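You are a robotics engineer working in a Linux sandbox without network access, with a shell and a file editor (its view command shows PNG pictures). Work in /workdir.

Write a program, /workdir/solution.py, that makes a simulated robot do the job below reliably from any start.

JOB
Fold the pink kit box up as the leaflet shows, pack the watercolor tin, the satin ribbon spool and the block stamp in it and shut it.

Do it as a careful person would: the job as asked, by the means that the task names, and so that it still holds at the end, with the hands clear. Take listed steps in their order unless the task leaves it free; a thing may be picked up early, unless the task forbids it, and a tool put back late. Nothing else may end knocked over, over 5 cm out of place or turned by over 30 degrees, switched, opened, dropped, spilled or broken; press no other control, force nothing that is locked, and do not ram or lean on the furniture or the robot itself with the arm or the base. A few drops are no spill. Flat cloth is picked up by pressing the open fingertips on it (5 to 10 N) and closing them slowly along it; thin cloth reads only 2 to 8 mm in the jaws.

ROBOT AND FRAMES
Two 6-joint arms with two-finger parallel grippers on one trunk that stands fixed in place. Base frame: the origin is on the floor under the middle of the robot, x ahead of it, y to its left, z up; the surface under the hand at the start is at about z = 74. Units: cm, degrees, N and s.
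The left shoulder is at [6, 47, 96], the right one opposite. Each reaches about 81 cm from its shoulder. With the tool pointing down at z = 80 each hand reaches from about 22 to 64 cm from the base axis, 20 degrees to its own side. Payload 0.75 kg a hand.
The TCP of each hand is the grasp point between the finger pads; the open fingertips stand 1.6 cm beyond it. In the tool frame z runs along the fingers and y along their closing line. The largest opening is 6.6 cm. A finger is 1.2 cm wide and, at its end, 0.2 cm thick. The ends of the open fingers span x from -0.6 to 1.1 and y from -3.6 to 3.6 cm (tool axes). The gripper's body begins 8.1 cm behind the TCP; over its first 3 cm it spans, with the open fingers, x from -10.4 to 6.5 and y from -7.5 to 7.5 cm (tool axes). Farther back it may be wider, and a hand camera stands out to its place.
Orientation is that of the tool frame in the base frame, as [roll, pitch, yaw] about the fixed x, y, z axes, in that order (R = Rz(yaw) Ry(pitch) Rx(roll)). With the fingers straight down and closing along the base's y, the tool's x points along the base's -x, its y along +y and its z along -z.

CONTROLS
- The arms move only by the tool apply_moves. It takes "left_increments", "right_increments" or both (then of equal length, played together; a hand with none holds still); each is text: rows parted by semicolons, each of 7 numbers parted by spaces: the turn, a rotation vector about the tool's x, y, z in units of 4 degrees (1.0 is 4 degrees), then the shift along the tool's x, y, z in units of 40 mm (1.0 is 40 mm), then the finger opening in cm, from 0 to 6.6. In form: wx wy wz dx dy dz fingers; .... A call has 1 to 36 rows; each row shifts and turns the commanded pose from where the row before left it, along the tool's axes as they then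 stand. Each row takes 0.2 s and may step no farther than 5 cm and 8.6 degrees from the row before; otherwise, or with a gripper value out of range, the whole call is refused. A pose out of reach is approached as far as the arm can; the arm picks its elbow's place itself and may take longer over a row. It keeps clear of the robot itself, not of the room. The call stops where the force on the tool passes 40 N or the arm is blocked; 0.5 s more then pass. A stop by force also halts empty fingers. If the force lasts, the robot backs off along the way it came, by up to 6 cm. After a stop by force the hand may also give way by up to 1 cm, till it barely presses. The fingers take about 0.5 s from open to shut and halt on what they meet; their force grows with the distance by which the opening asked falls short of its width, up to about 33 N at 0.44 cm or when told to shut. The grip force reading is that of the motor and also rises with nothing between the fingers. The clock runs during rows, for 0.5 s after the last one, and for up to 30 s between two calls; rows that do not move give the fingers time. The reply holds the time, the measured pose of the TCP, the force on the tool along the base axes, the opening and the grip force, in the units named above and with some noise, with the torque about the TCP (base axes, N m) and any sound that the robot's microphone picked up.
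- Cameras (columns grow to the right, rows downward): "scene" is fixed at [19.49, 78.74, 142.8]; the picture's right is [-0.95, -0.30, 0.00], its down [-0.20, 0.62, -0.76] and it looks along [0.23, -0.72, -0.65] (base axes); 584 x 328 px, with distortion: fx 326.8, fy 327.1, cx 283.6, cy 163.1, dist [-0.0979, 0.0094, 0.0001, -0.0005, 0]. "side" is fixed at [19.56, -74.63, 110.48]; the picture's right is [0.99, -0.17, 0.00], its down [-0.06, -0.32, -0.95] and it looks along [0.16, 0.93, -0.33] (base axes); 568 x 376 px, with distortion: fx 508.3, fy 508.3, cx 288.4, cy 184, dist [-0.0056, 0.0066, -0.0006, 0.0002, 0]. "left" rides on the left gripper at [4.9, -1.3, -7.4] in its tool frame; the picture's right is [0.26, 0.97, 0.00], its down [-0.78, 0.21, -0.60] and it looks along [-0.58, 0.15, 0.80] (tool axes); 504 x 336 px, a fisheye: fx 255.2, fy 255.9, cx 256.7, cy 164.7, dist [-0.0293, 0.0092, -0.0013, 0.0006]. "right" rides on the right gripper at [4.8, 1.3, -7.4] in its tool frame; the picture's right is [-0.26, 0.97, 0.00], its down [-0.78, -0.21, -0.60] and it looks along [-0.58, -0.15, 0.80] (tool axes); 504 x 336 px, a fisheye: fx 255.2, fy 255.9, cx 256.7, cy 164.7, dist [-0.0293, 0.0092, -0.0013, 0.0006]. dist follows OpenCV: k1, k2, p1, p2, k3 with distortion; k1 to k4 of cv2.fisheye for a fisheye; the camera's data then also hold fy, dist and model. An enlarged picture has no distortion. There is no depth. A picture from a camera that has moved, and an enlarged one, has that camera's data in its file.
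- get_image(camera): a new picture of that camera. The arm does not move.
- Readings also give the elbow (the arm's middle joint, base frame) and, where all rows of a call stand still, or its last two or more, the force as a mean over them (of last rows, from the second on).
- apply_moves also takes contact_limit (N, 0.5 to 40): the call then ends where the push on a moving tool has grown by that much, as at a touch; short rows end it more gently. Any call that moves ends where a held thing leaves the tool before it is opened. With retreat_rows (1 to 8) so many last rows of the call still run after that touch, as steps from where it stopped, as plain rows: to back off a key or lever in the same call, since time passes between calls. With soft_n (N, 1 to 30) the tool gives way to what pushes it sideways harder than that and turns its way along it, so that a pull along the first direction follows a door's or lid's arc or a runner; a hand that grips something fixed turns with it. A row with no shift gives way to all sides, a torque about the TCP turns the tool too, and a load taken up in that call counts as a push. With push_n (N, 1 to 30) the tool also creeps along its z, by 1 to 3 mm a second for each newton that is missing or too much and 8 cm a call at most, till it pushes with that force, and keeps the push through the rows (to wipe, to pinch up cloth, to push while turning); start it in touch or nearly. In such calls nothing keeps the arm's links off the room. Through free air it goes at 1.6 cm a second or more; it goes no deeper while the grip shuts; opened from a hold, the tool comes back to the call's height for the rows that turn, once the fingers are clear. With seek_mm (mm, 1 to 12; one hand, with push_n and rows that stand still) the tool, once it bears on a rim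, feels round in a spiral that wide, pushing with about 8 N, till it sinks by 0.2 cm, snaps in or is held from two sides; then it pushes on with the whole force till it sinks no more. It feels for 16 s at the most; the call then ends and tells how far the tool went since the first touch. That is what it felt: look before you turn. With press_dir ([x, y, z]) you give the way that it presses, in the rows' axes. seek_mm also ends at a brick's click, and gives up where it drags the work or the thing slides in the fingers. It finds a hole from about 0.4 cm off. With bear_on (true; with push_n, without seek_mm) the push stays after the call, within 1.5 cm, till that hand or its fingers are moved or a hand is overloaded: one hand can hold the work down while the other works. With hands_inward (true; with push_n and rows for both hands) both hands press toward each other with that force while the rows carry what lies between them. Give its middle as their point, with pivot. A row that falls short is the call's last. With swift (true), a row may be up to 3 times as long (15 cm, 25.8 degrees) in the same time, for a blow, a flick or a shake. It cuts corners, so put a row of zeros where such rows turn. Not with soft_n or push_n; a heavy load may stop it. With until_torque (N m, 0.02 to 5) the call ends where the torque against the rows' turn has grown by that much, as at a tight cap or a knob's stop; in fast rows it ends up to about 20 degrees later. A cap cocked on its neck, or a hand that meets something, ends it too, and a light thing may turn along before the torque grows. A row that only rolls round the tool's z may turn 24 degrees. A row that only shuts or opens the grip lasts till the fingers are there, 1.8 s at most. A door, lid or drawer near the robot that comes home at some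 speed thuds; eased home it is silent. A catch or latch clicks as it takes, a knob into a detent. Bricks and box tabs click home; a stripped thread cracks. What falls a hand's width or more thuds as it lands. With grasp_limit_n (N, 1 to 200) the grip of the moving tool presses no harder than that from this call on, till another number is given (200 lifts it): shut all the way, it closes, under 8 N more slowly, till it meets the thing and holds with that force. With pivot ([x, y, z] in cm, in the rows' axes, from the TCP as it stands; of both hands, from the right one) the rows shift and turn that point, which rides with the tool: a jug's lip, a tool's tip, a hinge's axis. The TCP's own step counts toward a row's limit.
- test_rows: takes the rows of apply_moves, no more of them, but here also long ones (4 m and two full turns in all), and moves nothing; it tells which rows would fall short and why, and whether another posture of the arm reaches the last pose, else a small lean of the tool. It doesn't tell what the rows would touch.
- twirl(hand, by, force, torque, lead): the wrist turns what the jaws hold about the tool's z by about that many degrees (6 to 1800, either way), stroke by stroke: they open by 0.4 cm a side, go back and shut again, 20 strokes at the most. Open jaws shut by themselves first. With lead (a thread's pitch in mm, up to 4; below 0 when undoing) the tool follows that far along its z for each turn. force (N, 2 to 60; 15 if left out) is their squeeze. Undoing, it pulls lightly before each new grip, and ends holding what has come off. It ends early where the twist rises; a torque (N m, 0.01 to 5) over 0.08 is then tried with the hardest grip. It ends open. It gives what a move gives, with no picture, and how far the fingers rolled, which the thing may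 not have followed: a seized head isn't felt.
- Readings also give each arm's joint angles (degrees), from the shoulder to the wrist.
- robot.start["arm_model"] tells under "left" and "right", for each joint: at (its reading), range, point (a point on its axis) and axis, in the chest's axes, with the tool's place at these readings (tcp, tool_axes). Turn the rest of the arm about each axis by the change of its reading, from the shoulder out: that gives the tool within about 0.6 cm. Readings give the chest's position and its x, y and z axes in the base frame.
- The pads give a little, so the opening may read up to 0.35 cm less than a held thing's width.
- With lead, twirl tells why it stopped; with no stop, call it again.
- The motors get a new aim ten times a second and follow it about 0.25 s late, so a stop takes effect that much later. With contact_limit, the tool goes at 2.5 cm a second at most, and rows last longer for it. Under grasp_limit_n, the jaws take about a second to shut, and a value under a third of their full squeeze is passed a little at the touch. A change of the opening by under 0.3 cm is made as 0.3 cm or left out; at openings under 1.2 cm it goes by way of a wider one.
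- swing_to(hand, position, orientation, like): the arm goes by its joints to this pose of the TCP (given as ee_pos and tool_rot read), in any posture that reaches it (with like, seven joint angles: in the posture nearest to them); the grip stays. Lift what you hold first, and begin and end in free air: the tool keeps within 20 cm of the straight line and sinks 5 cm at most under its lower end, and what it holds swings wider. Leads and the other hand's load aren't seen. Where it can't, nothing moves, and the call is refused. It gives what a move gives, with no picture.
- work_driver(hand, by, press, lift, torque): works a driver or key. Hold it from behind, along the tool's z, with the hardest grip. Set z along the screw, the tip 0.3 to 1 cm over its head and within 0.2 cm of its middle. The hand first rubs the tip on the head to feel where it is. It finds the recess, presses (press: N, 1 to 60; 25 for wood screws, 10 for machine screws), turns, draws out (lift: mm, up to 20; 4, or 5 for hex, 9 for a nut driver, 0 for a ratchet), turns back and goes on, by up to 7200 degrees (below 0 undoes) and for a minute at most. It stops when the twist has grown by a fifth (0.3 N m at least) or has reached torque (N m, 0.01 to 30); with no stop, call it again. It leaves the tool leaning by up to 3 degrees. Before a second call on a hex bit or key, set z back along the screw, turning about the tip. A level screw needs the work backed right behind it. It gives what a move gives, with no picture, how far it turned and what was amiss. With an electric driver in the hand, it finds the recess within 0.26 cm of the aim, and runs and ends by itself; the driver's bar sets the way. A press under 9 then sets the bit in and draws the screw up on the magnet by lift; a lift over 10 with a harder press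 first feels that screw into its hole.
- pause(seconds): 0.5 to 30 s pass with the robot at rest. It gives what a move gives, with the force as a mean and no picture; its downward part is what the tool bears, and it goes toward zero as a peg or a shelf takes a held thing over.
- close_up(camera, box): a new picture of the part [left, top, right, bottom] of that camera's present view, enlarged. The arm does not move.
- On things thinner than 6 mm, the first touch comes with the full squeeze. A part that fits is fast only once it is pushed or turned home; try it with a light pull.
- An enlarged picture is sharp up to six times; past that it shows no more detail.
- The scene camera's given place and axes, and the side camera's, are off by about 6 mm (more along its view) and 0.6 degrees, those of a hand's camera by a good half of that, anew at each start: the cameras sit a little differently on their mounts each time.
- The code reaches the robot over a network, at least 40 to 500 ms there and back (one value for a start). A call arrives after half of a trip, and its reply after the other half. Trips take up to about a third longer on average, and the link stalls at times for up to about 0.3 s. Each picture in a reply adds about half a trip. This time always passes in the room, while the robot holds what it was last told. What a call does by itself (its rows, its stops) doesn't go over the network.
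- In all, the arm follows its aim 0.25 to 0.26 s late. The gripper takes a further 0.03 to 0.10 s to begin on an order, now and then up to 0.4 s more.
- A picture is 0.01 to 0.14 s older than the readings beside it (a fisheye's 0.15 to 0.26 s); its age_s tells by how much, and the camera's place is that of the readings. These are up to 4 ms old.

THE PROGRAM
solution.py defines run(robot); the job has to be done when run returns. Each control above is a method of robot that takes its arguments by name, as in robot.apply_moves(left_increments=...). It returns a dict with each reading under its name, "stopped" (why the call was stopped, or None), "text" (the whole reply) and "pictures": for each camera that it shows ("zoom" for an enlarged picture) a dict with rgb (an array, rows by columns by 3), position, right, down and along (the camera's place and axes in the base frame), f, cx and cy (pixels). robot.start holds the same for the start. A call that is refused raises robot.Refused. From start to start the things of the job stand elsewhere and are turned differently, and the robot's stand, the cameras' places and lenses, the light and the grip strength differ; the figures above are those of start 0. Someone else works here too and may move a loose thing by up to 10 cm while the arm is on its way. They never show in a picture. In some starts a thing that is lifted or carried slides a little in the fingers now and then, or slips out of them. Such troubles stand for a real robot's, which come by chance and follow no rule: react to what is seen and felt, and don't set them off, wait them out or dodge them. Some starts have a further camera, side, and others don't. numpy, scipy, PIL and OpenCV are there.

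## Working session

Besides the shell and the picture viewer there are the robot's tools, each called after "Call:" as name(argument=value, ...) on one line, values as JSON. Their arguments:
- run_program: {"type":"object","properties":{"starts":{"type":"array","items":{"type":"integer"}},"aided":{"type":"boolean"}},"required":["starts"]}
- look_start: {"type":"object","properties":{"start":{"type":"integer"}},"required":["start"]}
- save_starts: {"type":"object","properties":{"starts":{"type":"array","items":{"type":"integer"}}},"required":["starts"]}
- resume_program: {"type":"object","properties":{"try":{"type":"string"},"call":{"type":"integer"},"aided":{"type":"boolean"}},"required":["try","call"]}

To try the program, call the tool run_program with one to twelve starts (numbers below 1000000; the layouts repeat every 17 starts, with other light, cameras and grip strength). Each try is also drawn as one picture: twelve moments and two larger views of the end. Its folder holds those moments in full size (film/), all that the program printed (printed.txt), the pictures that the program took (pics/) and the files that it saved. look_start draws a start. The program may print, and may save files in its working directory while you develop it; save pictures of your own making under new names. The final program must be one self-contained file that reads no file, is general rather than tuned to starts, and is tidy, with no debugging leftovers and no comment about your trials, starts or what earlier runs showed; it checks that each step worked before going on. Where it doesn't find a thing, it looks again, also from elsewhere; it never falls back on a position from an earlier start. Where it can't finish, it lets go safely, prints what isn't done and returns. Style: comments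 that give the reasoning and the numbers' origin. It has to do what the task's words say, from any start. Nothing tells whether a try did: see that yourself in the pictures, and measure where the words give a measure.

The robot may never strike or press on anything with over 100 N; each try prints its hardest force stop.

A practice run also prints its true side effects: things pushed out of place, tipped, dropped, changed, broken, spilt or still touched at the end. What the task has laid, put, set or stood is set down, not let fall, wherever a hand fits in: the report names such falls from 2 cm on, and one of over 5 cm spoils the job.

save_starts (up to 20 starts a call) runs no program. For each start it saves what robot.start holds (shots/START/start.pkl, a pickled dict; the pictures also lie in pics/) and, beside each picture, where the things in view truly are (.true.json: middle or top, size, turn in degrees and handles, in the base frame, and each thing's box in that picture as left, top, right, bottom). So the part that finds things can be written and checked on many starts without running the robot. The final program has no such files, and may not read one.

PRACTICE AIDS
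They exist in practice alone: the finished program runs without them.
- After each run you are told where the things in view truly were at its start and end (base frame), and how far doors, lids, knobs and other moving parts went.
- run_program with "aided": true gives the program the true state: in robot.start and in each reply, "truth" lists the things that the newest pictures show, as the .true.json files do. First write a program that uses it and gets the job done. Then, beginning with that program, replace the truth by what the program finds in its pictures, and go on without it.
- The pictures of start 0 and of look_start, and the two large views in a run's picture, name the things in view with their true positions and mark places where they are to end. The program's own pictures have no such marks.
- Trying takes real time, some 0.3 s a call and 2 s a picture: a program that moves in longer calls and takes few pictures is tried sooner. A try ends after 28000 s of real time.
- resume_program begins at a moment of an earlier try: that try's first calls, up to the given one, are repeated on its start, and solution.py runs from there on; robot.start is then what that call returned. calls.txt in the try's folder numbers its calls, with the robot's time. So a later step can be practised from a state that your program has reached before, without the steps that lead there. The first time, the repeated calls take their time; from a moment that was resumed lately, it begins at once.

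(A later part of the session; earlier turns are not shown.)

```bash
cd /workdir && cat src/d_track.py src/e_bot.py
```

```text
# ---------------------------------------------------------------- finding the box in pictures

TABLE_Z = 74.0


def sample(image, px):
    return map_coordinates(image, [px[..., 1], px[..., 0]], order=1, mode="nearest")


def peak(values, offsets):
    """For each row the offset and height of its highest inner value, refined by a parabola."""
    k, i = values[:, 1:-1].argmax(1) + 1, np.arange(len(values))
    a, b, c = values[i, k - 1], values[i, k], values[i, k + 1]
    fine = np.clip(0.5 * (a - c) / np.minimum(a - 2 * b + c, -1e-6), -1, 1)
    return offsets[k] + fine * (offsets[1] - offsets[0]), b


def image_normals(project, pts, along, outward):
    px = project(pts)
    t, o = project(pts + 0.03 * along) - px, project(pts + 0.03 * outward) - px
    n = np.stack([t[:, 1], -t[:, 0]], 1)
    n /= np.maximum(np.linalg.norm(n, axis=1, keepdims=True), 1e-9)
    return px, n * np.where((n * o).sum(1) < 0, -1, 1)[:, None]


def seat_camera(arm, pic):
    """The camera's error on its mount, from the outline of the open fingers; None if unclear."""
    pts, along, out = [], [], []
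    for s in (-1, 1):
        # The fingers' outline as this camera sees it: outer edge, end edge, inner edge (tool frame).
        for a, b, o, n in (((0.87, 3.71, 1.3), (1.33, 4.62, -0.9), Z, 10), ((0.62, 3.307, 1.6), (0.04, 3.307, 1.6), Z, 6),
                           ((-0.29, 3.35, 1.2), (-1.58, 3.7, -2.4), -Y, 12)):
            a, b = vec(*a) * (1, s, 1), vec(*b) * (1, s, 1)
            pts += list(np.linspace(a, b, n))
            along += [unit(b - a)] * n
            out += [o * (1, s, 1)] * n
    pts, along, out = map(np.array, (pts, along, out))
    grey = cv2.GaussianBlur(pic.rgb.astype(np.float32).mean(2), (0, 0), 0.7)
    seat = inv(arm.read) @ pic.pose
    x = np.zeros(6)
    for reach in (30, 25, 15, 8, 4, 3):
        px, n = image_normals(lambda p: pic.project(p, nudged(seat, x)), pts, along, out)
        s = np.arange(-reach - 1, reach + 1.01, 0.5)
        prof = sample(grey, px[:, None] + n[:, None] * s[:, None])
        d, step = peak(prof[:, 4:] - prof[:, :-4], s[2:-2])
        ok, c = step > 15, max(reach / 2, 1.5)

        def residuals(x):
            e = (((pic.project(pts, nudged(seat, x)) - px) * n).sum(1) - d)[ok] / 0.5
            return np.r_[np.sign(e) * c * np.sqrt(np.log1p((e / c) ** 2)), x / vec(.35, .35, .35, .3, .3, .3)]
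        x = least_squares(residuals, x).x
    good = np.sum(np.abs(residuals(x)[:-6]) < 1)
    return nudged(seat, x) @ inv(seat) if good > 0.75 * len(pts) else None


def ancestors(name):
    return [] if name == "floor" else ancestors(PANELS[name].parent) + [name]


MOVED_BY = np.array([[h in ancestors(n) for h in HINGES] for n in PANELS], float)


def box_frame(b):
    return frame(from_rotvec((b[3], b[4], 0)) @ rot(Z, b[5]), b[:3])


class Tracker:
    """One Kalman filter over the arms' offsets, the fixed cameras' errors, the box and its folds."""

    def __init__(self, arms):
        self.arms = arms
        parts = [("left", Arm.OFFSET_SD), ("right", Arm.OFFSET_SD), ("scene", [0.7] * 3 + [0.5] * 3),
                 ("side", [0.7] * 3 + [0.5] * 3), ("box", [2, 2, 0.03, 0.02, 0.02, 4]), ("folds", [0.1] * len(HINGES))]
        self.at, n = {}, 0
        for name, sd in parts:
            self.at[name] = slice(n, n + len(sd))
            n += len(sd)
        self.x = np.zeros(n)
        self.cov = np.diag(np.concatenate([sd for _, sd in parts]) ** 2)

    @property
    def box(self):
        return box_frame(self.x[self.at["box"]])

    @property
    def angles(self):
        return dict(zip(HINGES, self.x[self.at["folds"]]))

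    def reset(self, i, value, sd):
        self.cov[i, :] = self.cov[:, i] = 0
        self.x[i], self.cov[i, i] = value, sd ** 2

    def expect_fold(self, name, angle, sd):
        self.reset(self.at["folds"].start + HINGES.index(name), angle, sd)

    def loosen_box(self, cm, deg):
        i = self.at["box"].start + np.array([0, 1, 5])
        self.cov[i, i] += vec(cm, cm, deg) ** 2

    def camera(self, name, pic):
        """A picture's true pose, how it changes with the state, and what no model explains (sd)."""
        H = np.zeros((6, len(self.x)))
        if name in self.arms:
            arm = self.arms[name]
            tool = arm.true()
            pose = tool @ arm.mount @ inv(arm.read) @ pic.pose
            H[:, self.at[name]] = carried(pose[:3, 3] - tool[:3, 3]) @ arm.offset_basis(arm.q)
            return pose, H, [0.05] * 3 + [0.12] * 3
        H[:, self.at[name]] = np.eye(6)
        return nudged(pic.pose, self.x[self.at[name]]), H, [0.01] * 6

    def observe(self, name, pic, rounds=7):
        """Fits the model's edges to a picture; returns the share of those in view that were met."""
        pose0, H, sd = self.camera(name, pic)
        rest = np.eye(len(self.x))[self.at["box"].start:]
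        H = np.vstack([H, rest])
        S = H @ self.cov @ H.T + np.diag(np.r_[sd, np.zeros(len(rest))] ** 2)
        z0 = np.r_[np.zeros(6), rest @ self.x]
        z, Si, C = z0.copy(), np.linalg.inv(S), S
        pink = cv2.GaussianBlur(pinkness(pic.rgb), (0, 0), 0.7)
        for k in range(rounds):
            J, d, w, share = match_edges(pic, pink, nudged(pose0, z[:6]), z[6:12], z[12:], S * 0.3 ** k + C * 0.1)
            step = np.zeros(len(z))
            for _ in range(4):
                scale = 1 + np.einsum("ij,jk,ik->i", J, S * 0.3 ** k * 0.15, J) * w
                rw = w / (1 + (d - J @ step) ** 2 * w / (2 * scale)) * 0.25
                C = np.linalg.inv(Si + (J.T * rw) @ J)
                step = C @ ((J.T * rw) @ d - Si @ (z - z0))
            z += step
        if share > 0.5:
            K = self.cov @ H.T @ Si
            self.x += K @ (z - z0)
            self.cov -= K @ (S - C) @ K.T
            for side, arm in self.arms.items():
                arm.offsets = self.x[self.at[side]].copy()
        return share, len(d)


def match_edges(pic, pink, pose, box, folds, cov):
    B, frames = box_frame(box), panel_frames(dict(zip(HINGES, folds)))
    eye = apply(inv(B), pose[:3, 3])
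    face = np.array([np.sign(apply(inv(frames[n]), eye)[2]) for n in PANELS])
    panel = EDGE_PANEL[EDGE_CUT]
    flat, out = EDGE_POINT[EDGE_CUT] + np.outer(face[panel] * HALF, Z), EDGE_NORMAL[EDGE_CUT]
    px, n = image_normals(lambda p: pic.project(apply(B, place(frames, panel, p)), pose), flat, np.cross(out, Z), out)
    W = apply(B, place(frames, panel, flat))
    g = np.stack([((pic.project(W + 0.02 * a, pose) - px) * n).sum(1) / 0.02 for a in np.eye(3)], 1)

    def turned(point):
        return np.radians(np.cross(W - point, g))
    folds_J = [turned(apply(B @ frames[h], PANELS[h].hinge)) @ ((B @ frames[h])[:3, :3] @ PANELS[h].axis) for h in HINGES]
    J = np.hstack([-g, -turned(pose[:3, 3]), g, turned(B[:3, 3]), np.array(folds_J).T * MOVED_BY[panel]])
    reach = np.clip(2.5 * np.sqrt(np.einsum("ij,jk,ik->i", J, cov, J)) + 2.5, 0, 45)

    def under(d):
        return first_panel(frames, eye, pic.rays(px + n * np.reshape(d, (-1, 1)), inv(B) @ pose))[1]
    ok = pic.inside(px, 3) & (under(-2) == panel) & (under(2) < 0) & (under(np.minimum(reach, 8)) < 0)
    s = np.arange(-47, 47.01, 0.5)
    q = px[ok, None] + n[ok, None] * s[:, None]
    prof, dark = sample(pink, q), sample(pic.rgb.max(2).astype(np.float32), q)
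    level = np.percentile(pink[pink > 8], 60) if (pink > 8).any() else 30
    drop = (prof[:, :-4] - prof[:, 4:]) * (np.abs(s[2:-2]) <= reach[ok, None])
    d, step = peak(drop * (1 - 0.5 * (s[2:-2] / reach[ok, None]) ** 2), s[2:-2])
    found = step > 0.2 * level
    hidden = dark[:, len(s) // 2 - 6] < 0.45 * np.median(pic.rgb.max(2)[pink > 0.7 * level])
    found &= ~hidden
    w = 1 / (0.4 ** 2 + (0.03 * np.linalg.norm(g[ok], axis=1)) ** 2)
    share = np.sum(found & (d ** 2 * w < 6)) / max(np.sum(~hidden), 10)
    return J[ok][found], d[found], w[found], share


# ---------------------------------------------------------------- moving and looking

def lean_and_twist(R):
    """An orientation as a lean of the fingers from straight down (rotation vector) after a twist."""
    axis = np.cross(-Z, R[:, 2])
    lean = unit(axis) * np.degrees(np.arctan2(np.linalg.norm(axis), -R[2, 2]))
    return np.r_[lean, yaw_of(from_rotvec(-lean) @ R @ DOWN.T)]


class Path:
    """Rows for one hand, 0.2 s apart: true poses, openings, and the load that the tool exerts."""

    def __init__(self, arm):
        self.arm, self.rows = arm, []
        self.pose, self.gap, self.load = arm.wish, arm.gap, arm.load

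    def to(self, pose, speed=14.0, spin=35.0, push=None, at=TIP, gap=None, rows=1):
        """The tool's point `at` goes straight (cm/s, degrees/s), and ends pushing with `push` (N)."""
        a, b = (np.r_[apply(T, at), lean_and_twist(T[:3, :3])] for T in (self.pose, pose))
        n = max(int(max(np.linalg.norm((b - a)[:3]) / speed, np.linalg.norm((b - a)[3:]) / spin) / 0.2) + 1, rows)
        load = np.zeros(6) if push is None else np.r_[push, np.cross(pose[:3, :3] @ at, push)]
        gap = self.gap if gap is None else gap
        for s in np.arange(1, n + 1) / n:
            x = a + s * (b - a)         # never through a twist of 180 degrees, where the wrist ends
            T = frame(from_rotvec(x[3:6]) @ rot(Z, x[6]) @ DOWN, x[:3]) @ frame(p=-at)
            self.rows.append((T, self.gap + s * (gap - self.gap), self.load + s * (load - self.load)))
        self.pose, self.gap, self.load = pose, gap, load
        return self

    def through(self, poses, speed=4.0, spin=30.0):
        for pose in poses:
            self.to(pose, speed, spin)
        return self

    def over(self, pose, height, gap=None):
        """Up to that height of the fingertips, across, and down to pose."""
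        def raised(T):
            return shifted(T, max(TABLE_Z + height - apply(T, TIP)[2], 0) * Z)
        return self.to(raised(self.pose)).to(raised(pose), gap=gap).to(pose, 10)

    def by(self, shift, speed=10.0):
        return self.to(shifted(self.pose, shift), speed)

    def grip(self, gap, rows=0):
        self.gap = gap
        return self.wait(rows)

    def wait(self, rows):
        self.rows += [(self.pose, self.gap, self.load)] * rows
        return self


def tool(point, z, y, finger=0.0):
    """Tool pose with the fingers along z, closing as nearly along y as can be, and their end at point.
    finger is the place along the closing line of the fingertip that is meant (0: their middle)."""
    z = unit(z)
    y = unit(y - z * np.dot(y, z))
    R = np.column_stack([np.cross(y, z), y, z])
    return frame(R, point - R @ (TIP + finger * Y))


def hand(point, z, y, finger=0.0):
    """As tool(), but where the 0.96 cm long end edge slants, its lower corner has the point's height."""
    T = tool(point, z, y, finger)
    return shifted(T, 0.48 * abs(T[2, 0]) * Z)


def leaning(deg, toward):
    """The fingers' direction when the hand leans from the upright toward that level direction."""
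    return -np.cos(np.radians(deg)) * Z - np.sin(np.radians(deg)) * unit(toward)


def cis(deg):
    return np.cos(np.radians(deg)), np.sin(np.radians(deg))


class Bot:
    def __init__(self, robot):
        self.robot = robot
        self.arms = {side: Arm(robot.start, side) for side in ("left", "right")}
        self.left, self.right = self.arms["left"], self.arms["right"]
        self.track = Tracker(self.arms)
        self.heard = ""
        self.first = {name: Picture(data) for name, data in robot.start["pictures"].items()}

    def call(self, name, **arguments):
        reply = getattr(self.robot, name)(**arguments)
        self.heard += "".join(re.findall("heard:.*", reply["text"]))
        if "left_ee_pos" in reply:
            for arm in self.arms.values():
                arm.update(reply)
        return reply

    def play(self, *paths, free=True, **options):
        """Runs the paths together. free: the hands end in free air, so that their lag can be learnt."""
        count = max(len(p.rows) for p in paths)
        for p in paths:
            p.wait(count - len(p.rows))
            if not p.arm.touching:
                p.arm.q_wish = p.arm.q
        done, playing = 0, list(paths)
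        while done < count:
            part = range(done, done + -(-(count - done) // -(-(count - done) // 36)))
            before = {arm: arm.read for arm in self.arms.values()}
            rows = {p.arm.side + "_increments": ";".join(p.arm.row(*p.rows[i]) for i in part) for p in playing}
            reply = self.call("apply_moves", **rows, **options)
            short = re.search(".*out of reach.*", reply["text"])
            done, why = part.stop, short.group() if short else reply["stopped"]
            if not why:
                continue
            idle = [arm for arm in before if all(p.arm is not arm for p in paths)]
            for arm in before:
                arm.restart(before[arm] if arm in idle else arm.read)
            row = re.search(r"row (\d+)", why)
            if not (row and "left the tool" in why):        # card that gives way ends a call too
                for p in paths:
                    p.arm.give_up()
                raise Trouble("a move was stopped: " + why)
            done = min(part.start + int(row.group(1)), count - 2)
            playing = list(paths) + [Path(arm).wait(count) for arm in idle]
        for p in paths:
            p.arm.touching = not free
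            if free:
                p.arm.learn_lag()
        return reply

    def settle(self, arm, pose=None, within=0.08, tries=4):
        """Small moves through free air until the fingertips are where they are wished."""
        pose = arm.wish if pose is None else pose
        for _ in range(tries):
            if np.linalg.norm(apply(arm.true(), TIP) - apply(pose, TIP)) < within:
                break
            self.play(Path(arm).to(pose).wait(1))

    def picture(self, name, box=None):
        if box is None:
            return Picture(self.call("get_image", camera=name)["pictures"][name])
        return Picture(self.call("close_up", camera=name, box=[float(v) for v in box])["pictures"]["zoom"])

    def zoom(self, name, points):
        """An enlarged picture of a fixed camera that holds these points."""
        full = self.first[name]
        px = full.project(points)
        lo = np.clip(px.min(0) - 4, 0, (full.w - 20, full.h - 20))
        return self.picture(name, [*lo, *np.clip(px.max(0) + 4, lo + 19, (full.w, full.h))])

    def look(self, name):
        return self.track.observe(name, self.picture(name))
```

```bash
cd /workdir && cat src/f_fold.py dev/y1.py
```

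```text
# ---------------------------------------------------------------- folding

REACH = {"side": 6.23, "wing": 5.43, "flap": 5.45, "inner": 5.98}       # from hinge to free edge
SHOULDER_WAY = {"left": Y, "right": -Y}


def kind(name):
    return name.rstrip("LR")


def set_after(fold):
    """The angle that a crease keeps after it has been held at this one for some seconds."""
    return 0.585 * fold


class Folder(Bot):
    def at(self, point, z, y, finger=0.0):
        """hand(), with the point and the directions in the box frame."""
        return self.track.box @ hand(vec(*point), z, y, finger)

    def along(self, direction):
        return self.track.box[:3, :3] @ direction

    def hinge_of(self, name, shift):
        """A point on a hinge whose parent lies flat, and the way out from it (box frame)."""
        p = PANELS[name]
        return p.hinge + shift * np.abs(p.axis), np.cross(Z, p.axis)

    def hold(self, arm, spot, lean, force=15.0):
        """Shut fingertips press the board on the table."""
        pose = self.at((*spot, HALF), leaning(lean, SHOULDER_WAY[arm.side]), -self.closing(arm))
        self.play(Path(arm).over(shifted(pose, 2 * Z), 9, gap=0).to(shifted(pose, 0.3 * Z), 4).wait(1))
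        self.play(Path(arm).to(pose, 1.5).to(pose, push=-force * Z, rows=3).wait(1), free=False)

    def closing(self, arm):
        """The closing line across the box that has the hand's camera look toward its middle."""
        return X if arm.side == "left" else -X

    def insist(self, arm, pose, way, tries=5):
        """The soft arm falls short against a load: aim on by as much as is missing along way."""
        for _ in range(tries):
            missing = np.dot(apply(pose, TIP) - apply(arm.true(), TIP), way)
            self.note("insist", None, missing)
            if missing < 0.1:
                break
            p = Path(arm)
            p.pose = shifted(p.pose, min(missing, 0.6) * way)
            self.play(p.wait(2), free=False)

    def let_go(self, arm, height=10.0):
        p = Path(arm).to(arm.wish, rows=2)
        self.play(p.by(max(TABLE_Z + height - apply(p.pose, TIP)[2], 0) * Z))

    def slide(self, goal):
        """A left fingertip presses on the blank and draws it over the table to goal. Its friction
        cannot turn the blank as well, so for a turn the right one pushes the inner wall's edge."""
        start = self.track.box
        turn = wrap(yaw_of(goal) - yaw_of(start))
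        s = np.sign(turn) * (abs(turn) > 1.5)
        tips = {self.left: (vec(0, 5, HALF), 7.0, 0 * Y)}
        if s:
            tips[self.right] = (vec(-8.5 * s, -18, -HALF), 3.0, s * X)

        def pose(arm, s, up=0.0, back=0.0):
            point, _, way = tips[arm]
            B = blend(start, goal, s)
            y = self.closing(arm) if arm is self.left else B[:3, :3] @ self.closing(arm)
            return hand(apply(B, point - back * way) + up * Z, leaning(22, SHOULDER_WAY[arm.side]), y)
        self.play(*[Path(a).over(pose(a, 0, 2, 0.8), 9, gap=0).to(pose(a, 0, 0.3, 0.8), 4).wait(1) for a in tips])
        paths = [Path(a).to(pose(a, 0, 0, 0.8), 1.5).to(pose(a, 0, 0, 0.8), push=-tips[a][1] * Z, rows=3) for a in tips]
        for s in np.linspace(0, 1, int(max(gap_between(start, goal)[0], abs(turn) * 0.6)) + 3):
            for p in paths:
                way = unit(pose(p.arm, s + 0.01)[:3, 3] - pose(p.arm, s)[:3, 3])
                p.to(pose(p.arm, s), 100, push=4 * way - tips[p.arm][1] * Z)
        self.play(*[p.wait(2).to(p.pose, rows=2).by(8 * Z) for p in paths])
        b = self.track.at["box"].start
        self.track.x[[b, b + 1, b + 5]] = *goal[:2, 3], yaw_of(goal)
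        self.track.loosen_box(1.0, 3.0)

    def pinch_up(self, arm, name, shift, lean, y, roll=42.0):
        """Lifts a flat panel: one fingertip stands in the crease, the other grips the free edge,
        and the hand rolls about the crease."""
        hinge, out = self.hinge_of(name, shift)
        s, length, press = np.sign(np.dot(y, out)), REACH[kind(name)], 15.0
        held = length - 0.28

        def pose(angle, gap, up=0.0):
            T = hand(hinge - 0.5 * (OPEN - length - 0.27) * out + HALF * Z, lean, y, -s * gap / 2)
            return shifted(self.track.box @ turn_about(hinge + HALF * Z, PANELS[name].axis, angle - 2.6) @ T, up * Z)
        self.play(Path(arm).over(pose(0, OPEN, 2), 9, gap=OPEN).to(pose(0, OPEN, 0.6), 4).wait(1))
        self.look(arm.side)
        self.settle(arm, pose(0, OPEN, 0.5), tries=3)
        both = TIP - s * Y
        p = Path(arm).to(pose(0, OPEN), 1.5).to(pose(0, OPEN), push=-press * Z, at=both, rows=3).wait(1)
        p.grip(length - 0.63).to(pose(0, held), push=-press * Z, at=both, rows=3).wait(2)
        for angle in np.linspace(0, roll, 9)[1:]:
            p.to(pose(angle, held), push=-press * Z, at=TIP - s * held / 2 * Y)
        self.play(p.wait(12), free=False)
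        gripped = arm.opening > length - 0.55
        self.note("pinch", name, arm.opening)
        self.play(Path(arm).grip(OPEN).to(pose(roll, OPEN), rows=3).wait(1).to(pose(roll, OPEN, 3)).to(pose(0, OPEN, 5)))
        return gripped

    def fold_over(self, arm, name, shift, lean, y, fold, hold=35):
        """The outer finger takes a raised panel by its edge and carries it round to the angle fold."""
        hinge, out = self.hinge_of(name, shift)
        s, length, bite = np.sign(np.dot(y, out)), REACH[kind(name)], 1.4
        start = self.track.angles[name]

        def pose(angle, clear=0.0):
            c, n = cis(angle)
            r = length if angle < 90 else length - bite
            height = max(length * n - bite, -0.05) if angle < 90 else r * n - HALF * c
            return self.at(hinge + (r * c + HALF * n + clear) * out + height * Z, lean, y, s * OPEN / 2)
        p = Path(arm).over(pose(start, 0.7), 9, gap=OPEN)
        for angle in np.linspace(start, fold, int((fold - start) / 7) + 2):
            c, n = cis(angle)
            push = -4 * out if angle < 55 else np.interp(angle, (120, 155), (1.5, 5)) * (c * Z - n * out)
            p.to(pose(angle), 5, push=self.along(push), at=TIP + s * OPEN / 2 * Y)
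        self.play(p, free=False)
        self.insist(arm, p.pose, self.along(c * Z - n * out))
        self.play(Path(arm).wait(hold), free=False)
        self.note("over", name)
        rest = set_after(fold)
        self.play(Path(arm).through([pose(a) for a in np.linspace(fold, rest - 14, 8)], 8).by(4 * Z))
        self.track.expect_fold(name, rest, 4)

    def fold_ear(self, arm, name, fold=153.0):
        """The outer finger sweeps the ear round, low and with its upright pad, so that the side wall
        does not tip in. Then it goes outside that wall and backs it while the inner one creases the ear."""
        s, e = (1 if name.endswith("R") else -1), (1 if name.startswith("back") else -1)
        y, lean, height, radius = self.closing(arm), leaning(33, e * Y), 1.6, 4.3
        tilt = np.tan(np.radians(90 - self.track.angles["side" + name[-1]]))

        def pose(angle, gap, finger, out=0.0):
            c, n = cis(angle)
            out += SIDE_U - radius * n + HALF * c - 0.2 * (finger * c < 0) * finger
            return self.at((s * out, e * (EAR_V + radius * c + HALF * n + 0.42), height), lean, y, finger * s * y[0] * gap / 2)

        def backed(angle, slack=0.0):
            gap = 2 * HALF + radius * cis(angle)[1] + slack
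            return dict(pose=pose(angle, gap, -1), gap=gap)
        start = min(self.track.angles[name], 0) - 12
        p = Path(arm).over(pose(start, 3, 1, 6 * max(tilt, 0)), 9, gap=3)
        for angle in np.linspace(start, 98, 12):
            p.to(pose(angle, 3, 1), 5, push=self.along(vec(-s * cis(angle)[0], -e * cis(angle)[1], 0)))
        p.to(pose(98, 0.6, 1), gap=0.6, rows=3).wait(2).to(pose(84, 0.6, -1), 3).to(**backed(84, 1.0), rows=6).wait(1)
        arc = [(95, 0.4), (105, 0.1), (115, 0), (125, 0), (135, 0), (145, 0), (fold, 0)]
        for angle, slack in arc:
            p.to(**backed(angle, slack), speed=4, rows=2)
        self.play(p.wait(20), free=False)
        self.note("ear", name, arm.opening)
        p = Path(arm)
        for angle, slack in [(a, 0) for a, _ in arc[-2::-1]] + [(85, 0), (72, 1.2)]:
            p.to(**backed(angle, slack), speed=8)
        self.play(p.by(6.5 * Z))
        self.track.expect_fold(name, set_after(fold), 4)

    def raise_front(self, arm, top=72.0):
        """The lower finger hooks under the inner wall's edge and stands the whole front up."""
        lean, bent = leaning(35, -Y), self.track.angles["inner"]

        def pose(front):
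            frames = panel_frames(dict(self.track.angles, front=front, rim=0.3 * front, inner=bent + 0.3 * front))
            tip = apply(frames["inner"], (0, -19.0, -HALF))
            edge = apply(frames["inner"], (0, -20.6, -HALF))
            tip[2] = max(min(tip[2], edge[2] - 2.2), -0.05) if front < 35 else tip[2]
            tip[1] = min(tip[1], edge[1] + 0.7 * (edge[2] - tip[2])) if front < 35 else tip[1]
            return self.at(tip, lean, Y, -OPEN / 2)
        p = Path(arm).over(shifted(pose(0), self.along(-2.5 * Y)), 9, gap=OPEN)
        self.play(p.through([pose(f) for f in np.linspace(0, top, 15)], 7).wait(20), free=False)
        self.note("raised", "front")
        self.play(Path(arm).through([pose(f) for f in np.linspace(top, 36, 6)], 8).by(self.along(-5.5 * lean)))

    def on(self, name, point, z, x, finger=0.0, **angles):
        """tool() in the frame of a panel, at these fold angles."""
        return self.track.box @ panel_frames(dict(self.track.angles, **angles))[name] @ tool(vec(*point), z, np.cross(z, x), finger)

    def roll_in(self, arm):
        """The far fingertip stands the front up and rolls the inner wall down over the ears.

        Of two creases in a row, the one that bears more moment takes the whole fold. So the finger
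        first pushes just past the rim, which folds that, and only then farther out on the inner wall.
        """
        def touch(front, rim, inner, r, lean, gap, clear=0.05):
            T = panel_frames(dict(self.track.angles, front=front, rim=rim, inner=inner))["inner"]
            tip = apply(T, (0, -WALL_V - HEIGHT - ROLL - r, -HALF - clear))
            return self.at(tip, leaning(lean, -Y), Y, gap / 2), self.along(T[:3, 2])
        a = self.track.angles
        pose, _ = touch(a["front"], a["rim"], a["inner"], 0.9, 62, 2, 1.2)
        p = Path(arm).by(self.along(-2 * Y)).grip(2).to(shifted(pose, self.along(-3 * Y))).to(pose, 4)
        for front in np.linspace(a["front"], 90, 6):
            pose, way = touch(front, 5, a["inner"] + 6, 0.9, 62, 2)
            p.to(pose, 4, push=1.5 * way)
        for rim, inner, r, lean, gap, force in (
                (25, 32, 0.9, 56, 2, 8), (45, 32, 0.9, 50, 2, 8), (65, 32, 0.9, 44, 2, 8), (85, 33, 0.9, 38, 2, 8),
                (92, 35, 1.2, 32, 2.3, 8), (92, 40, 2.2, 18, 3.1, 6), (90, 50, 3.2, 8, 3.3, 3), (90, 58, 4.5, 0, 3.5, 2)):
            pose, way = touch(90, rim, inner, r, lean, gap)
            p.to(pose, 2, push=force * way * vec(0.5, 0.5, 1), gap=gap, rows=3).wait(1)
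        self.play(p.to(self.astride(2.9, 1.2), 2, gap=2.9, rows=3), free=False)

    def astride(self, gap, height):
        """The upright hand over the front wall, with the near fingertip on its outer face."""
        return self.at((0, -WALL_V - HALF - 0.05, height), -Z, Y, -gap / 2)

    def seat_tabs(self, arm):
        """The tabs meet the floor 2 cm short of their slots and must ride up to get on: the fingers
        rise as they shut. Then they draw the wall down, and a press on the rim sends it home."""
        self.heard = ""
        for _ in range(4):
            self.play(Path(arm).to(self.astride(1.0, 1.9), 2, gap=0.8, rows=8).wait(2), free=False)
            upright = arm.opening < 0.95
            self.play(Path(arm).grip(2.0, 2).to(self.astride(1.6, 0.8), 3, rows=2), free=False)
            if upright:
                break
        p = Path(arm).to(self.astride(1.0, 1.2), 2, gap=0.8, rows=4).wait(2)
        p.to(self.astride(1.0, 0.9), 2, push=-12 * Z, rows=4).wait(2).to(self.astride(1.0, 1.2), 2).grip(2.2, 2)
        pose = self.at((0, -7.1, HEIGHT + 0.25), leaning(15, -Y), Y)
        self.play(p.by(7 * Z).to(shifted(pose, 1.5 * Z), gap=0, rows=4).to(shifted(pose, 0.4 * Z), 3).wait(2))
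        self.settle(arm)
        self.play(Path(arm).to(shifted(pose, -0.2 * Z), 2, push=-14 * Z, rows=6).wait(3).to(pose, rows=2).by(2 * Z))
        return "click" in self.heard

    def hold_front(self, arm):
        """The hand takes the double wall and bears down on it."""
        pose = self.at((0, -7.3, 3.0), -Z, Y)
        self.play(Path(arm).over(shifted(pose, 4.5 * Z), 9, gap=3).to(pose, 5).wait(1))
        self.settle(arm)
        self.play(Path(arm).grip(0.5, 4).to(pose, push=-8 * Z, rows=3).wait(1), free=False)

    def raise_back(self, arm):
        """The lower finger hooks under the flap's edge and stands back wall and lid up."""
        bent = self.track.angles["flap"]

        def pose(back, v=32.1, lean=35):
            frames = panel_frames(dict(self.track.angles, back=back, lid=0.12 * back, flap=bent + 0.06 * back))
            tip = apply(frames["flap"], (0, v, -HALF))
            edge = apply(frames["flap"], (0, 33.7, -HALF))
            if back < 35:
                tip[2] = max(min(tip[2], edge[2] - 2.2), -0.05)
                tip[1] = max(tip[1], edge[1] - 0.7 * (edge[2] - tip[2]))
            return self.at(tip, leaning(lean, Y), Y, OPEN / 2)
        p = Path(arm).over(shifted(pose(0), self.along(2.5 * Y)), 9, gap=OPEN)
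        self.play(p.through([pose(f) for f in np.linspace(0, 45, 12)], 8), free=False)
        self.note("raised", "back")
        self.play(Path(arm).through([pose(f) for f in np.linspace(45, 70, 6)], 8), free=False)
        self.note("raised", "back")
        self.play(Path(arm).through([pose(f) for f in np.linspace(70, 92, 6)], 8).wait(30), free=False)
        self.note("raised", "back")
        self.play(Path(arm).through([pose(f) for f in np.linspace(92, 45, 8)], 10).by(self.along(-6 * leaning(35, Y))))

    def bend(self, arm, name, point, z, x, fold, hold=10):
        """The fingers take a panel by its faces, in the air, and turn it about its crease."""
        def pose(angle, back=0.0):
            return self.on(name, vec(*point, 0) - back * z, z, x, **{name: angle})
        start, rest = self.track.angles[name], set_after(fold)
        self.play(Path(arm).to(pose(start, 8), gap=4).to(pose(start), 6).wait(1))
        self.play(Path(arm).grip(0, 5).through([pose(a) for a in np.linspace(start, fold, 16)], 8).wait(hold), free=False)
        self.note("bent", name, arm.opening)
        self.play(Path(arm).through([pose(a) for a in np.linspace(fold, rest, 7)], 8).grip(3, 3).to(pose(rest, 8), 8))
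        self.track.expect_fold(name, rest, 5)

    def crease_wing(self, arm, name, fold=162.0):
        """One finger backs the lid while the other folds the wing nearly flat on it."""
        s, radius = (1 if name.endswith("R") else -1), 4.3
        z, x = -unit(vec(s, 1, 0)), unit(vec(s, -1, 0))

        def backed(angle, slack=0.0, back=0.0):
            c, n = cis(angle)
            gap = HALF + radius * n - HALF * c + slack
            tip = vec(s * (LID_U + radius * c + HALF * n + 0.34), 23.6, radius * n - HALF * c) - back * z
            return dict(pose=self.on("lid", tip, z, x, np.cross(z, x)[2] * gap / 2), gap=gap)
        start = self.track.angles[name] - 10
        p = Path(arm).to(**backed(start, 1.5, 7)).to(**backed(start, 1.5), speed=6).wait(1)
        self.play(p)
        p = Path(arm)
        arc = [(start, 1.5), (80, 1.2), (95, 0.8), (105, 0.4), (115, 0), (125, 0), (135, 0), (145, 0), (155, 0), (fold, 0)]
        for angle, slack in arc:
            p.to(**backed(angle, slack), speed=4, rows=2)
        self.play(p.wait(35), free=False)
        self.note("creased", name, arm.opening)
        p = Path(arm)
        for angle, slack in arc[-2:0:-1]:
            p.to(**backed(angle, slack), speed=8)
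        self.play(p.to(**backed(80, 1.2, 7), speed=8))
        self.track.expect_fold(name, set_after(fold), 4)

    def note(self, *words):
        pass
CAM = 'side'
class Dev(Folder):
    def note(self, *words):
        if 'DRY' in globals(): return
        if words[1] is None: return print('  ', words[0], *np.round(words[2:], 2), tr().split('tilt')[1] if words[0] == 'at' else '')
        pts = [[u, v, z] for u in (-13, 13) for v in (-16, 14) for z in (0, 10)]
        if words[1] in ('flap', 'wingL', 'wingR', 'lid', 'back'): pts = [[u, v, z] for u in (-14, 14) for v in (-9, 30) for z in (0, 18)]
        snap(self, 'scene', words[0], pts); print('  ', *words, tr())
def begin(robot, truth=None):
    b = Dev(robot)
    if 'DRY' in globals(): t = dict(centre=[39, 5], yaw=0)
    else: _truth(robot.start); t = TRUTH['pink kit box']
    b.track.x[b.track.at['box']] = [*t['centre'][:2], TABLE_Z + HALF, 0, 0, t['yaw']]
    if 'DRY' not in globals(): sync(b, False)
    for s, a in b.arms.items(): a.mount = seat_camera(a, b.first[s])
    for n in b.first: b.track.observe(n, b.first[n])
    return b
def calibrate(b):
    def H(p, z, y): return hand(vec(*p) + (39, 5, 74), vec(*z), vec(*y))
    L = [H((-4, 16, 16), (0, 0, -1), (0, 1, 0)), H((2, 14, 10), (0.3, -0.3, -1), (-1, 0.5, 0)), H((-6, 22, 12), (-0.3, 0.1, -1), (0, 1, 0)), H((-2, 14, 10), (0.1, -0.4, -1), (1, 0.1, 0))]
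    R = [H((-6, -14, 16), (0, 0.2, -1), (0, 1, 0)), H((-4, -14, 10), (0, 0.3, -1), (1, 0.5, 0)), H((0, -12, 12), (0.3, 0.5, -1), (0, 1, 0)), H((-2, -12, 10), (0.1, 0.4, -1), (-1, 0.1, 0))]
    for l, r in zip(L, R):
        b.play(Path(b.left).to(l).wait(1), Path(b.right).to(r).wait(1))
        b.look('left'), b.look('right')
def park(b, arm, v=18, z=14):
    s = 1 if arm is b.left else -1
    b.play(Path(arm).over(b.at((-2, s * v, z), leaning(20, s * Y), b.closing(arm)), z))
def plan(b):
    L, R = b.left, b.right
    def drag():
        for _ in range(2):
            b.slide(flat_pose(39, 5, TABLE_Z + HALF, 0)); sync(b); print(tr()); b.look('left'); b.look('right')
            d, a = gap_between(b.track.box, flat_pose(39, 5, TABLE_Z + HALF, 0))
            if d < 1 and a < 3: break
    def pinch(arm, name, shift, lean, y):
        for _ in range(3):
            ok = b.pinch_up(arm, name, shift, lean, y); b.track.expect_fold(name, 20, 4); sync(b); b.look(arm.side)
            if ok or 'DRY' in globals(): break
    def pinches():
        park(b, R, 20); pinch(L, 'sideR', 3, leaning(8, Y), X); pinch(L, 'sideL', 3, leaning(8, Y), X)
        park(b, L); pinch(R, 'inner', 0, leaning(8, -X), Y)
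    def sides():
        b.hold(R, (0, -5.5), 27)
        for n in ('sideR', 'sideL'):
            sync(b); b.fold_over(L, n, 4, leaning(22, Y), X, 157)
        park(b, L); b.let_go(R); park(b, R); sync(b); b.look('left'); b.look('right')
    def ears():
        b.hold(L, (0, 5), 33)
        for n in ('frontearR', 'frontearL'):
            sync(b); b.fold_ear(R, n)
        sync(b); b.look('right')
    def front():
        b.raise_front(R); b.track.expect_fold('front', 47, 5); b.track.expect_fold('rim', 8, 5); b.track.expect_fold('inner', 22, 5); sync(b)
    def roll():
        b.roll_in(R); print('latched', b.seat_tabs(R))
        for n, a in (('front', 90), ('rim', 81), ('inner', 98)): b.track.expect_fold(n, a, 1)
        sync(b)
    def backears():
        b.let_go(L); park(b, L); b.hold_front(R)
        for n in ('backearR', 'backearL'):
            sync(b); b.fold_ear(L, n)
        sync(b); b.look('left')
    def back():
        pinch(L, 'flap', 0, leaning(8, -X), Y)
        b.raise_back(L); b.track.expect_fold('back', 52, 5); b.track.expect_fold('lid', 3, 5); sync(b); b.look('left')
    def wings():
        for n, s in (('wingR', 1), ('wingL', -1)):
            c, d = cis(30)
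            b.bend(L, n, (s * 11.8, 23.6), -vec(s * d, c, 0), vec(-s * c, d, 0), 112); sync(b)
            b.crease_wing(L, n); sync(b)
    def flap():
        c, d = cis(50)
        b.bend(L, 'flap', (-4.0, 31.4), vec(c, -d, 0), vec(-d, -c, 0), 125, 30); sync(b)
    return [('cal', lambda: calibrate(b)), ('drag', drag), ('pinches', pinches), ('sides', sides), ('ears', ears), ('front', front), ('roll', roll),
            ('backears', backears), ('back', back), ('wings', wings), ('flap', flap)]
def run(robot):
    b = restore(Dev, robot, *FROM) if FROM else begin(robot)
    stages(b, plan(b), FROM and FROM[1], TO)
```

```bash
cd /workdir && cat dev/hook.py dev/dry.py dev/common.py go.sh build.sh m.sh dev/reach_w.py dev/y2.py
```

```text
# ======== development harness ========
import pickle as _pk, os as _os, glob as _gl, time as _tm
np.set_printoptions(linewidth=200, suppress=True, precision=2)
TRUTH = {}
SHORT = {'left side': 'sideL', 'right side': 'sideR', 'left front ear': 'frontearL', 'right front ear': 'frontearR',
         'left back ear': 'backearL', 'right back ear': 'backearR', 'front wall': 'front', 'wall top': 'rim',
         'inner wall': 'inner', 'back wall': 'back', 'lid': 'lid', 'left lid wing': 'wingL', 'right lid wing': 'wingR', 'lid flap': 'flap'}
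def _truth(reply):
    if reply.get('truth'):
        for t in TRUTH.values(): t['old'] = True
        for t in reply['truth']:
            n = t['name']; TRUTH[SHORT.get(n[13:], n) if n.startswith('pink kit box ') else n] = t
def tr(*names):
    b = TRUTH.get('pink kit box')
    return ('box %s %s tilt %s ' % (b['centre'], b['yaw'], b['tilt']) if b else '') + ' '.join('%s=%s%s' % (n, TRUTH[n]['now'], '?' * ('old' in TRUTH[n])) for n in HINGES if n in TRUTH and (n in names or abs(TRUTH[n]['now']) > 0.6))
_call = Bot.call
def _dev_call(self, name, **kw):
    r = _call(self, name, **kw); _truth(r); self.ncall = getattr(self, 'ncall', 0) + 1
    self.time = r.get('time_s', getattr(self, 'time', 0))
    for line in r.get('text', '').split('\n'):
        if name not in ('get_image', 'close_up') and line and not re.match('left|right|chest|time_s|stopped', line): print('   [%d] %s' % (self.ncall, line[:150]))
    if r.get('stopped'): print('   [%d] STOP %s' % (self.ncall, r['stopped'][:90]))
    return r
Bot.call = _dev_call
def _dump(b):
    d = {k: v for k, v in b.__dict__.items() if k not in ('robot', 'arms', 'left', 'right', 'track', 'first')}
    arms = {s: {k: (v.__dict__ if k == 'chain' else v) for k, v in a.__dict__.items()} for s, a in b.arms.items()}
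    return dict(bot=d, arms=arms, track={k: v for k, v in b.track.__dict__.items() if k != 'arms'}, first={k: v.__dict__ for k, v in b.first.items()}, truth=dict(TRUTH))
def _make(cls, d):
    o = cls.__new__(cls); o.__dict__.update(d); return o
def _load(cls, s, robot=None):
    b = _make(cls, s['bot']); b.robot = robot; b.heard = ''
    b.arms = {k: _make(Arm, dict(v, chain=_make(Chain, v['chain']))) for k, v in s['arms'].items()}
    b.left, b.right = b.arms['left'], b.arms['right']
    b.track = _make(Tracker, dict(s['track'], arms=b.arms)); b.first = {k: _make(Picture, v) for k, v in s['first'].items()}
    TRUTH.update(s['truth'])
    return b
def mark(b, name):
    _pk.dump(_dump(b), open('st_%s.pkl' % name, 'wb')); print('MARK %s call %d t=%.1f' % (name, getattr(b, 'ncall', 0), getattr(b, 'time', 0)), tr())
def restore(cls, robot, run, name):
    b = _load(cls, _pk.load(open('/workdir/runs/%s/st_%s.pkl' % (run, name), 'rb')), robot); return b
def tip_in_box(b, arm, finger=0.0):
    return apply(inv(b.track.box) @ arm.true(), TIP + finger * Y)
def snap(b, name, label, pts=None):
    pts = [[u, v, z] for u in (-15, 15) for v in (-15, 15) for z in (0, 9)] if pts is None else pts
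    pic = b.picture(name) if name in b.arms else b.zoom(name, apply(b.track.box, pts))
    keep(b, name, pic, label); return pic
def keep(b, name, pic, label):
    _os.makedirs('s', exist_ok=True); f = 's/%03d_%s_%s' % (getattr(b, 'ncall', 0), label, name)
    cv2.imwrite(f + '.png', pic.rgb[..., ::-1])
    d = _dump(b); d['first'] = {}
    _pk.dump((name, pic.__dict__, d), open(f + '.pkl', 'wb'))
_restore0 = restore
def restore(cls, robot, run, name):
    b = _restore0(cls, robot, run, name)
    for a in b.arms.values():
        if not hasattr(a, 'load'): a.load, a.lead = np.zeros(6), np.zeros(6)
    return b

def sync(b, picture=True):
    """Box pose and folds from the truth."""
    if 'DRY' in globals(): return
    if picture: keep(b, 'scene', b.zoom('scene', apply(b.track.box, [[u, v, z] for u in (-16, 16) for v in (-21, 34) for z in (0, 9)])), 'sync')
    for n in HINGES:
        if n in TRUTH and 'old' not in TRUTH[n]: b.track.expect_fold(n, TRUTH[n]['now'], 0.3)
    t = TRUTH['pink kit box']; i = b.track.at['box'].start; yaw = t['yaw']
    for n in ('lid', 'inner', 'back'):
        if n in TRUTH and 'old' not in TRUTH[n]:
            d = np.array(TRUTH[n]['centre'][:2]) - t['centre'][:2]
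            if np.linalg.norm(d) > 10:
                y2 = wrap(np.degrees(np.arctan2(d[1], d[0])) - 90, 180); yaw = np.clip(y2, yaw - 0.5, yaw + 0.5); break
    for k, v, sd in ((0, t['centre'][0], 0.05), (1, t['centre'][1], 0.05), (5, yaw, 0.3)): b.track.reset(i + k, v, sd)
def stages(b, steps, first=None, last=None):
    names = [n for n, _ in steps]
    for n, f in steps[(names.index(first) + 1 if first else 0):(names.index(last) + 1 if last else None)]:
        f(); mark(b, n)
"""Dry run of solution.py: perfect arms, no pictures. Reports reach use and clearances."""
import sys, os, pickle, inspect, numpy as np
sys.path.insert(0, '/workdir/dev'); from body import *
from scipy.spatial import cKDTree
os.makedirs('/tmp/dry', exist_ok=True); os.chdir('/tmp/dry')
g = {'__name__': 'dry'}; exec(compile(open('/workdir/solution.py').read(), 'solution.py', 'exec'), g)
Bot, Arm, apply = g['Bot'], g['Arm'], g['apply']
stat = {'t': 0, 'calls': 0}
SHEET = {}; SWEPT = {}
for n, p in g['PANELS'].items():
    lo, hi = p.outline.min(0), p.outline.max(0)
    P = np.stack(np.meshgrid(*[np.linspace(a + .01, b - .01, int((b - a) / 0.7) + 2) for a, b in zip(lo, hi)]), -1).reshape(-1, 2)
    P = P[g['in_polygon'](p.outline, P)]; SHEET[n] = np.c_[P, 0 * P[:, 0]]
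def cloud(a):
    T = a.true(); pts = a.chain.links(a.q)[1]
    return apply(T, BODY), apply(T, fingers(a.gap)), np.linspace(pts[2], pts[4], 12)
def play(self, *paths, free=True, **kw):
    n = max(len(p.rows) for p in paths); stat['t'] += n * 0.2 + 0.8; stat['calls'] += 1
    where = '/'.join('%s:%d' % (f.function, f.lineno) for f in inspect.stack()[1:3][::-1])
    for p in paths: p.wait(n - len(p.rows))
    fr = g['panel_frames'](self.track.angles); names = sum([[k] * len(v) for k, v in SHEET.items()], [])
    box = cKDTree(np.vstack([apply(self.track.box @ fr[k], v) for k, v in SHEET.items()]))
    worst = {}
    def flag(key, value, limit, text):
        if value < limit and value < worst.get(key, (1e9,))[0]: worst[key] = (value, text)
    for i in range(n):
        for p in paths:
            a = p.arm; q0 = a.q_wish.copy()
            try: a.row(*p.rows[i])
            except g['Trouble'] as e: print('  XX', where, 'row', i, e, np.round(a.q)); raise
            a.q = a.q_wish.copy(); a.read = a.chain.fk(a.q); a.opening = a.gap
            t = '%s row %d/%d q %s' % (a.side, i, n, np.round(a.q))
            flag('limit', np.minimum(a.q - a.chain.lo, a.chain.hi - a.q).min(), 4, t); flag('elbow', a.q[2], 30, t); flag('step', -np.abs(a.q - q0).max(), -22, t)
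            body, fing, fore = cloud(a)
            SWEPT.setdefault((where.split(':')[0], a.side), []).append(apply(g['inv'](self.track.box), np.vstack([body, fing] + [fore + 3 * d for d in np.vstack([np.eye(3), -np.eye(3)])])))
            flag('table', body[:, 2].min() - 74, 2, t)
            flag('platform', np.hypot(np.maximum(body[:, 0] - 17, 0), np.maximum(body[:, 2] - 83, 0)).min(), 2, t)
            d, k = box.query(body); flag('box', d.min(), 1.2, names[k[d.argmin()]] + ' ' + t)
        (b1, f1, e1), (b2, f2, e2) = cloud(self.left), cloud(self.right)
        h1, h2 = np.vstack([b1, f1]), np.vstack([b2, f2]); t2 = cKDTree(h2)
        flag('hands', min(t2.query(h1)[0].min(), t2.query(e1)[0].min() - 3, cKDTree(h1).query(e2)[0].min() - 3), 3, 'row %d/%d' % (i, n))
    for k, (v, t) in worst.items(): print('  !! %s %s %.1f %s' % (where, k, v, t))
    return {}
Bot.play = play
Bot.look = lambda *a, **k: (1, 0)
Bot.settle = lambda self, arm, pose=None, **k: pose is None or play(self, g['Path'](arm).to(pose))
Bot.call = lambda *a, **k: {}
g['snap'] = lambda *a, **k: None; g['mark'] = lambda *a, **k: None; g['DRY'] = True
class R: start = None
if len(sys.argv) > 1: R.start = pickle.load(open('/workdir/shots/%s/start.pkl' % sys.argv[1], 'rb'))
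g['print'] = lambda *a, **k: None
try: g['run'](R()); print('dry ok: %d moves, %.0f s' % (stat['calls'], stat['t']))
except g['Trouble'] as e: print('dry trouble', e)
pickle.dump(SWEPT, open('/tmp/dry/swept.pkl', 'wb'))
import sys, json, pickle, glob, os
sys.path.insert(0,'/workdir')
def load_src(upto=None):
    g={}
    for f in sorted(glob.glob('/workdir/src/*.py')):
        exec(compile(open(f).read(),f,'exec'),g)
        if upto and upto in f: break
    return g
import cv2, numpy as np
def load_pic(path,Picture):
    path=path[:-4] if path.endswith('.png') else path
    d=json.load(open(path+'.json')); d['rgb']=cv2.imread(path+'.png')[...,::-1].copy()
    return Picture(d)
def truth_of(s):
    T={}
    for c in ['scene','left','right','side']:
        f=f'/workdir/shots/{s}/pics/000_{c}.true.json'
        if os.path.exists(f):
            for t in json.load(open(f))['things']: T[t['name']]=t
    return T
def start_of(s): return pickle.load(open(f'/workdir/shots/{s}/start.pkl','rb'))
def load_all():
    g=load_src(); exec(compile(open('/workdir/dev/hook.py').read(),'hook','exec'),g); return g
def load_snap(g,path):
    name,pd,d=pickle.load(open(path,'rb'))
    g['TRUTH'].clear(); b=g['_load'](g['Folder'],d)
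    return name,g['_make'](g['Picture'],pd),b
#!/bin/bash
# go.sh "devfiles" [run mark|- -] [to]: builds a staged experiment and dry-runs it (NODRY=1 skips that)
cd /workdir
if [ "$2" = "-" ] || [ -z "$2" ]; then F=None; else F="('$2', '$3')"; fi
if [ -z "$4" ]; then T=None; else T="'$4'"; fi
echo "FROM = $F; TO = $T" > dev/cfg.py; ./build.sh dev/cfg.py $1 && { [ -n "$NODRY" ] || python3 dev/dry.py ${START:-7}; }
[ "$F" != None ] && grep "MARK $3 " runs/$2/printed.txt | cut -c1-40; true
#!/bin/bash
# usage: build.sh [dev files...]   (no arguments: the final program)
cd /workdir; if [ $# -gt 0 ]; then cat src/*.py dev/hook.py "$@" > solution.py; else cat src/*.py > solution.py; fi
python3 -m py_compile solution.py && rm -rf __pycache__
#!/bin/bash
# montage of the newest run's snaps: m.sh [cols] [width] [pattern]
cd /workdir; R=${RUN:-$(ls -d runs/* | tail -1)}; rm -f pics/m.png; F=$(ls $R/s/*.png 2>/dev/null | grep -E "${3:-.}"); [ -z "$F" ] && { echo none; exit; }; python3 dev/mont.py pics/m.png ${1:-3} ${2:-500} $F
import sys; sys.path.insert(0,'/workdir/dev'); from common import *
g=load_all(); globals().update({k:v for k,v in g.items() if not k.startswith('__')})
st=start_of(7); ch={s:Chain(st,s) for s in ('left','right')}
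def track(side, poses):
    c=ch[side]; best=None
    for q in ([30,20,90,0,60,0],[30,20,90,0,60,120],[30,20,90,0,60,-120],[30,20,90,70,60,0],[30,20,90,-70,60,0]):
        Q=[]; 
        for T in poses:
            q,m=c.ik(T,q,60); Q.append(q)
            if m>0.05: break
        else:
            Q=np.array(Q); mar=min(np.minimum(Q-c.lo,c.hi-Q).min(), Q[:,2].min()-15, np.abs(Q[:,4]).min())
            if Q[:,4].min()>0 and (best is None or mar>best[0]): best=(mar,Q)
    return best or (-1,None)
A0={n:0 for n in HINGES}
def on(B,name,p,z,x,**a): return B@panel_frames(dict(A0,**a))[name]@tool(vec(*p),z,np.cross(z,x))
if __name__=='__main__':
  for x,y,yaw in ((39,5,0),(39,5,15),(41,5,30),(44,3,30),(44,0,45),(39,12,0),(36,5,0)):
    B=flat_pose(x,y,74.14,yaw); out=[]
    for n,s in (('wingR',1),('wingL',-1)):
        c,d=cis(30); z=-vec(s*d,c,0); xx=vec(-s*c,d,0)
        out.append(track('left',[on(B,n,vec(s*11.8,23.6,0)-5*z,z,xx,back=52)]+[on(B,n,(s*11.8,23.6,0),z,xx,back=52,**{n:a}) for a in np.linspace(0,112,8)])[0])
        for sg in (1,-1):
            z,xx=-unit(vec(s,1,0)),sg*unit(vec(s,-1,0))
            out.append(track('left',[on(B,'lid',(s*u,23.6,h),z,xx,back=52) for u,h in ((12.5,2),(8,2),(4.5,1))])[0])
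    c,d=cis(50); z=vec(c,-d,0)
    for sg in (1,-1):
        out.append(track('left',[on(B,'flap',vec(-4,31.4,0)-5*z,z,sg*vec(-d,-c,0),back=52)]+[on(B,'flap',(-4,31.4,0),z,sg*vec(-d,-c,0),back=52,flap=a) for a in np.linspace(0,125,8)])[0])
    out.append(track('right',[B@hand(vec(0,-7.3,h),-Z,Y) for h in (8,3)])[0])
    print(x,y,yaw,np.round(out))
def plan(b):
    L, R = b.left, b.right
    def rim():
        arm = R
        def pose(front, rim, inner, r, lean, gap, clear=0.0):
            fr = panel_frames(dict(b.track.angles, front=front, rim=rim, inner=inner))['inner']
            tip = apply(fr, (0, -WALL_V - HEIGHT - ROLL - r, -HALF - clear))
            return b.at(tip, leaning(lean, -Y), Y, gap / 2), b.along(fr[:3, 2])
        a = b.track.angles
        T, n = pose(a['front'], a['rim'], a['inner'], 0.9, 62, 2, 1.2)
        p = Path(arm).by(b.along(-2 * Y)).grip(2).to(shifted(T, b.along(-3 * Y))).to(T, 4)
        for f in np.linspace(a['front'], 90, 6):
            T, n = pose(f, 5, a['inner'] + 6, 0.9, 62, 2, 0.1)
            p.to(T, 4, push=1.5 * n)
        b.play(p.wait(2), free=False); b.note('at', None, 0)
        p = Path(arm)
        for rim, inner, r, lean, gap, f in ((25, 32, 0.9, 56, 2, 8), (45, 32, 0.9, 50, 2, 8), (65, 32, 0.9, 44, 2, 8), (85, 33, 0.9, 38, 2, 8), (92, 35, 1.2, 32, 2.3, 8), (92, 40, 2.2, 18, 3.1, 6),
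                                         (90, 50, 3.2, 8, 3.3, 3), (90, 58, 4.5, 0, 3.5, 2)):
            T, n = pose(90, rim, inner, r, lean, max(gap, 1), 0.05)
            p.to(T, 2, push=f * n * vec(0.5, 0.5, 1), gap=gap, rows=3).wait(1)
        b.play(p, free=False); b.note('at', None, 0)
        def A(): return ' '.join('%s' % TRUTH[n]['now'] for n in ('front', 'rim', 'inner')) + ' tab v %.3f z %.3f' % tuple(apply(panel_frames({n: TRUTH[n]['now'] if n in TRUTH else 0 for n in HINGES})['inner'], (0, -14.62 - 6.39, 0))[1:])
        def at(gap, h): return b.at((0, -WALL_V - HALF - 0.05, h), -Z, Y, -gap / 2)
        b.play(Path(arm).to(at(2.9, 1.2), 2, gap=2.9, rows=3), free=False); print(A())
        for k in range(4):
            b.play(Path(arm).to(at(1.0, 1.9), 2, gap=0.8, rows=8).wait(2), free=False); print('closed', arm.opening, A(), L.force)
            shut = arm.opening < 0.95
            b.play(Path(arm).grip(2.0).wait(2).to(at(1.6, 0.8), 3, rows=2), free=False); print('open', arm.opening, A())
            if shut: break
        b.play(Path(arm).to(at(1.0, 1.2), 2, gap=0.8, rows=4).wait(2), free=False); print('closed', arm.opening, A())
        b.play(Path(arm).to(at(1.0, 0.9), 2, push=-12 * Z, rows=4).wait(2), free=False); print('dragged', arm.opening, A())
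        b.play(Path(arm).to(at(1.0, 1.2), 2).grip(2.2).wait(2).by(7 * Z)); print('free', A())
        T = b.at((0, -7.1, 6.55), leaning(15, -Y), Y)
        b.play(Path(R).to(shifted(T, 1.5 * Z), gap=0, rows=4).to(shifted(T, 0.4 * Z), 3).wait(2)); b.settle(R)
        for f in (5, 10, 16, 22):
            b.play(Path(R).to(shifted(T, -0.2 * Z), 2, push=-f * Z, rows=3).wait(2), free=False); print('press', f, A())
        b.let_go(R); print(A()); b.note('pressed', 'front')
    return [('front', None), ('roll', rim)]
```

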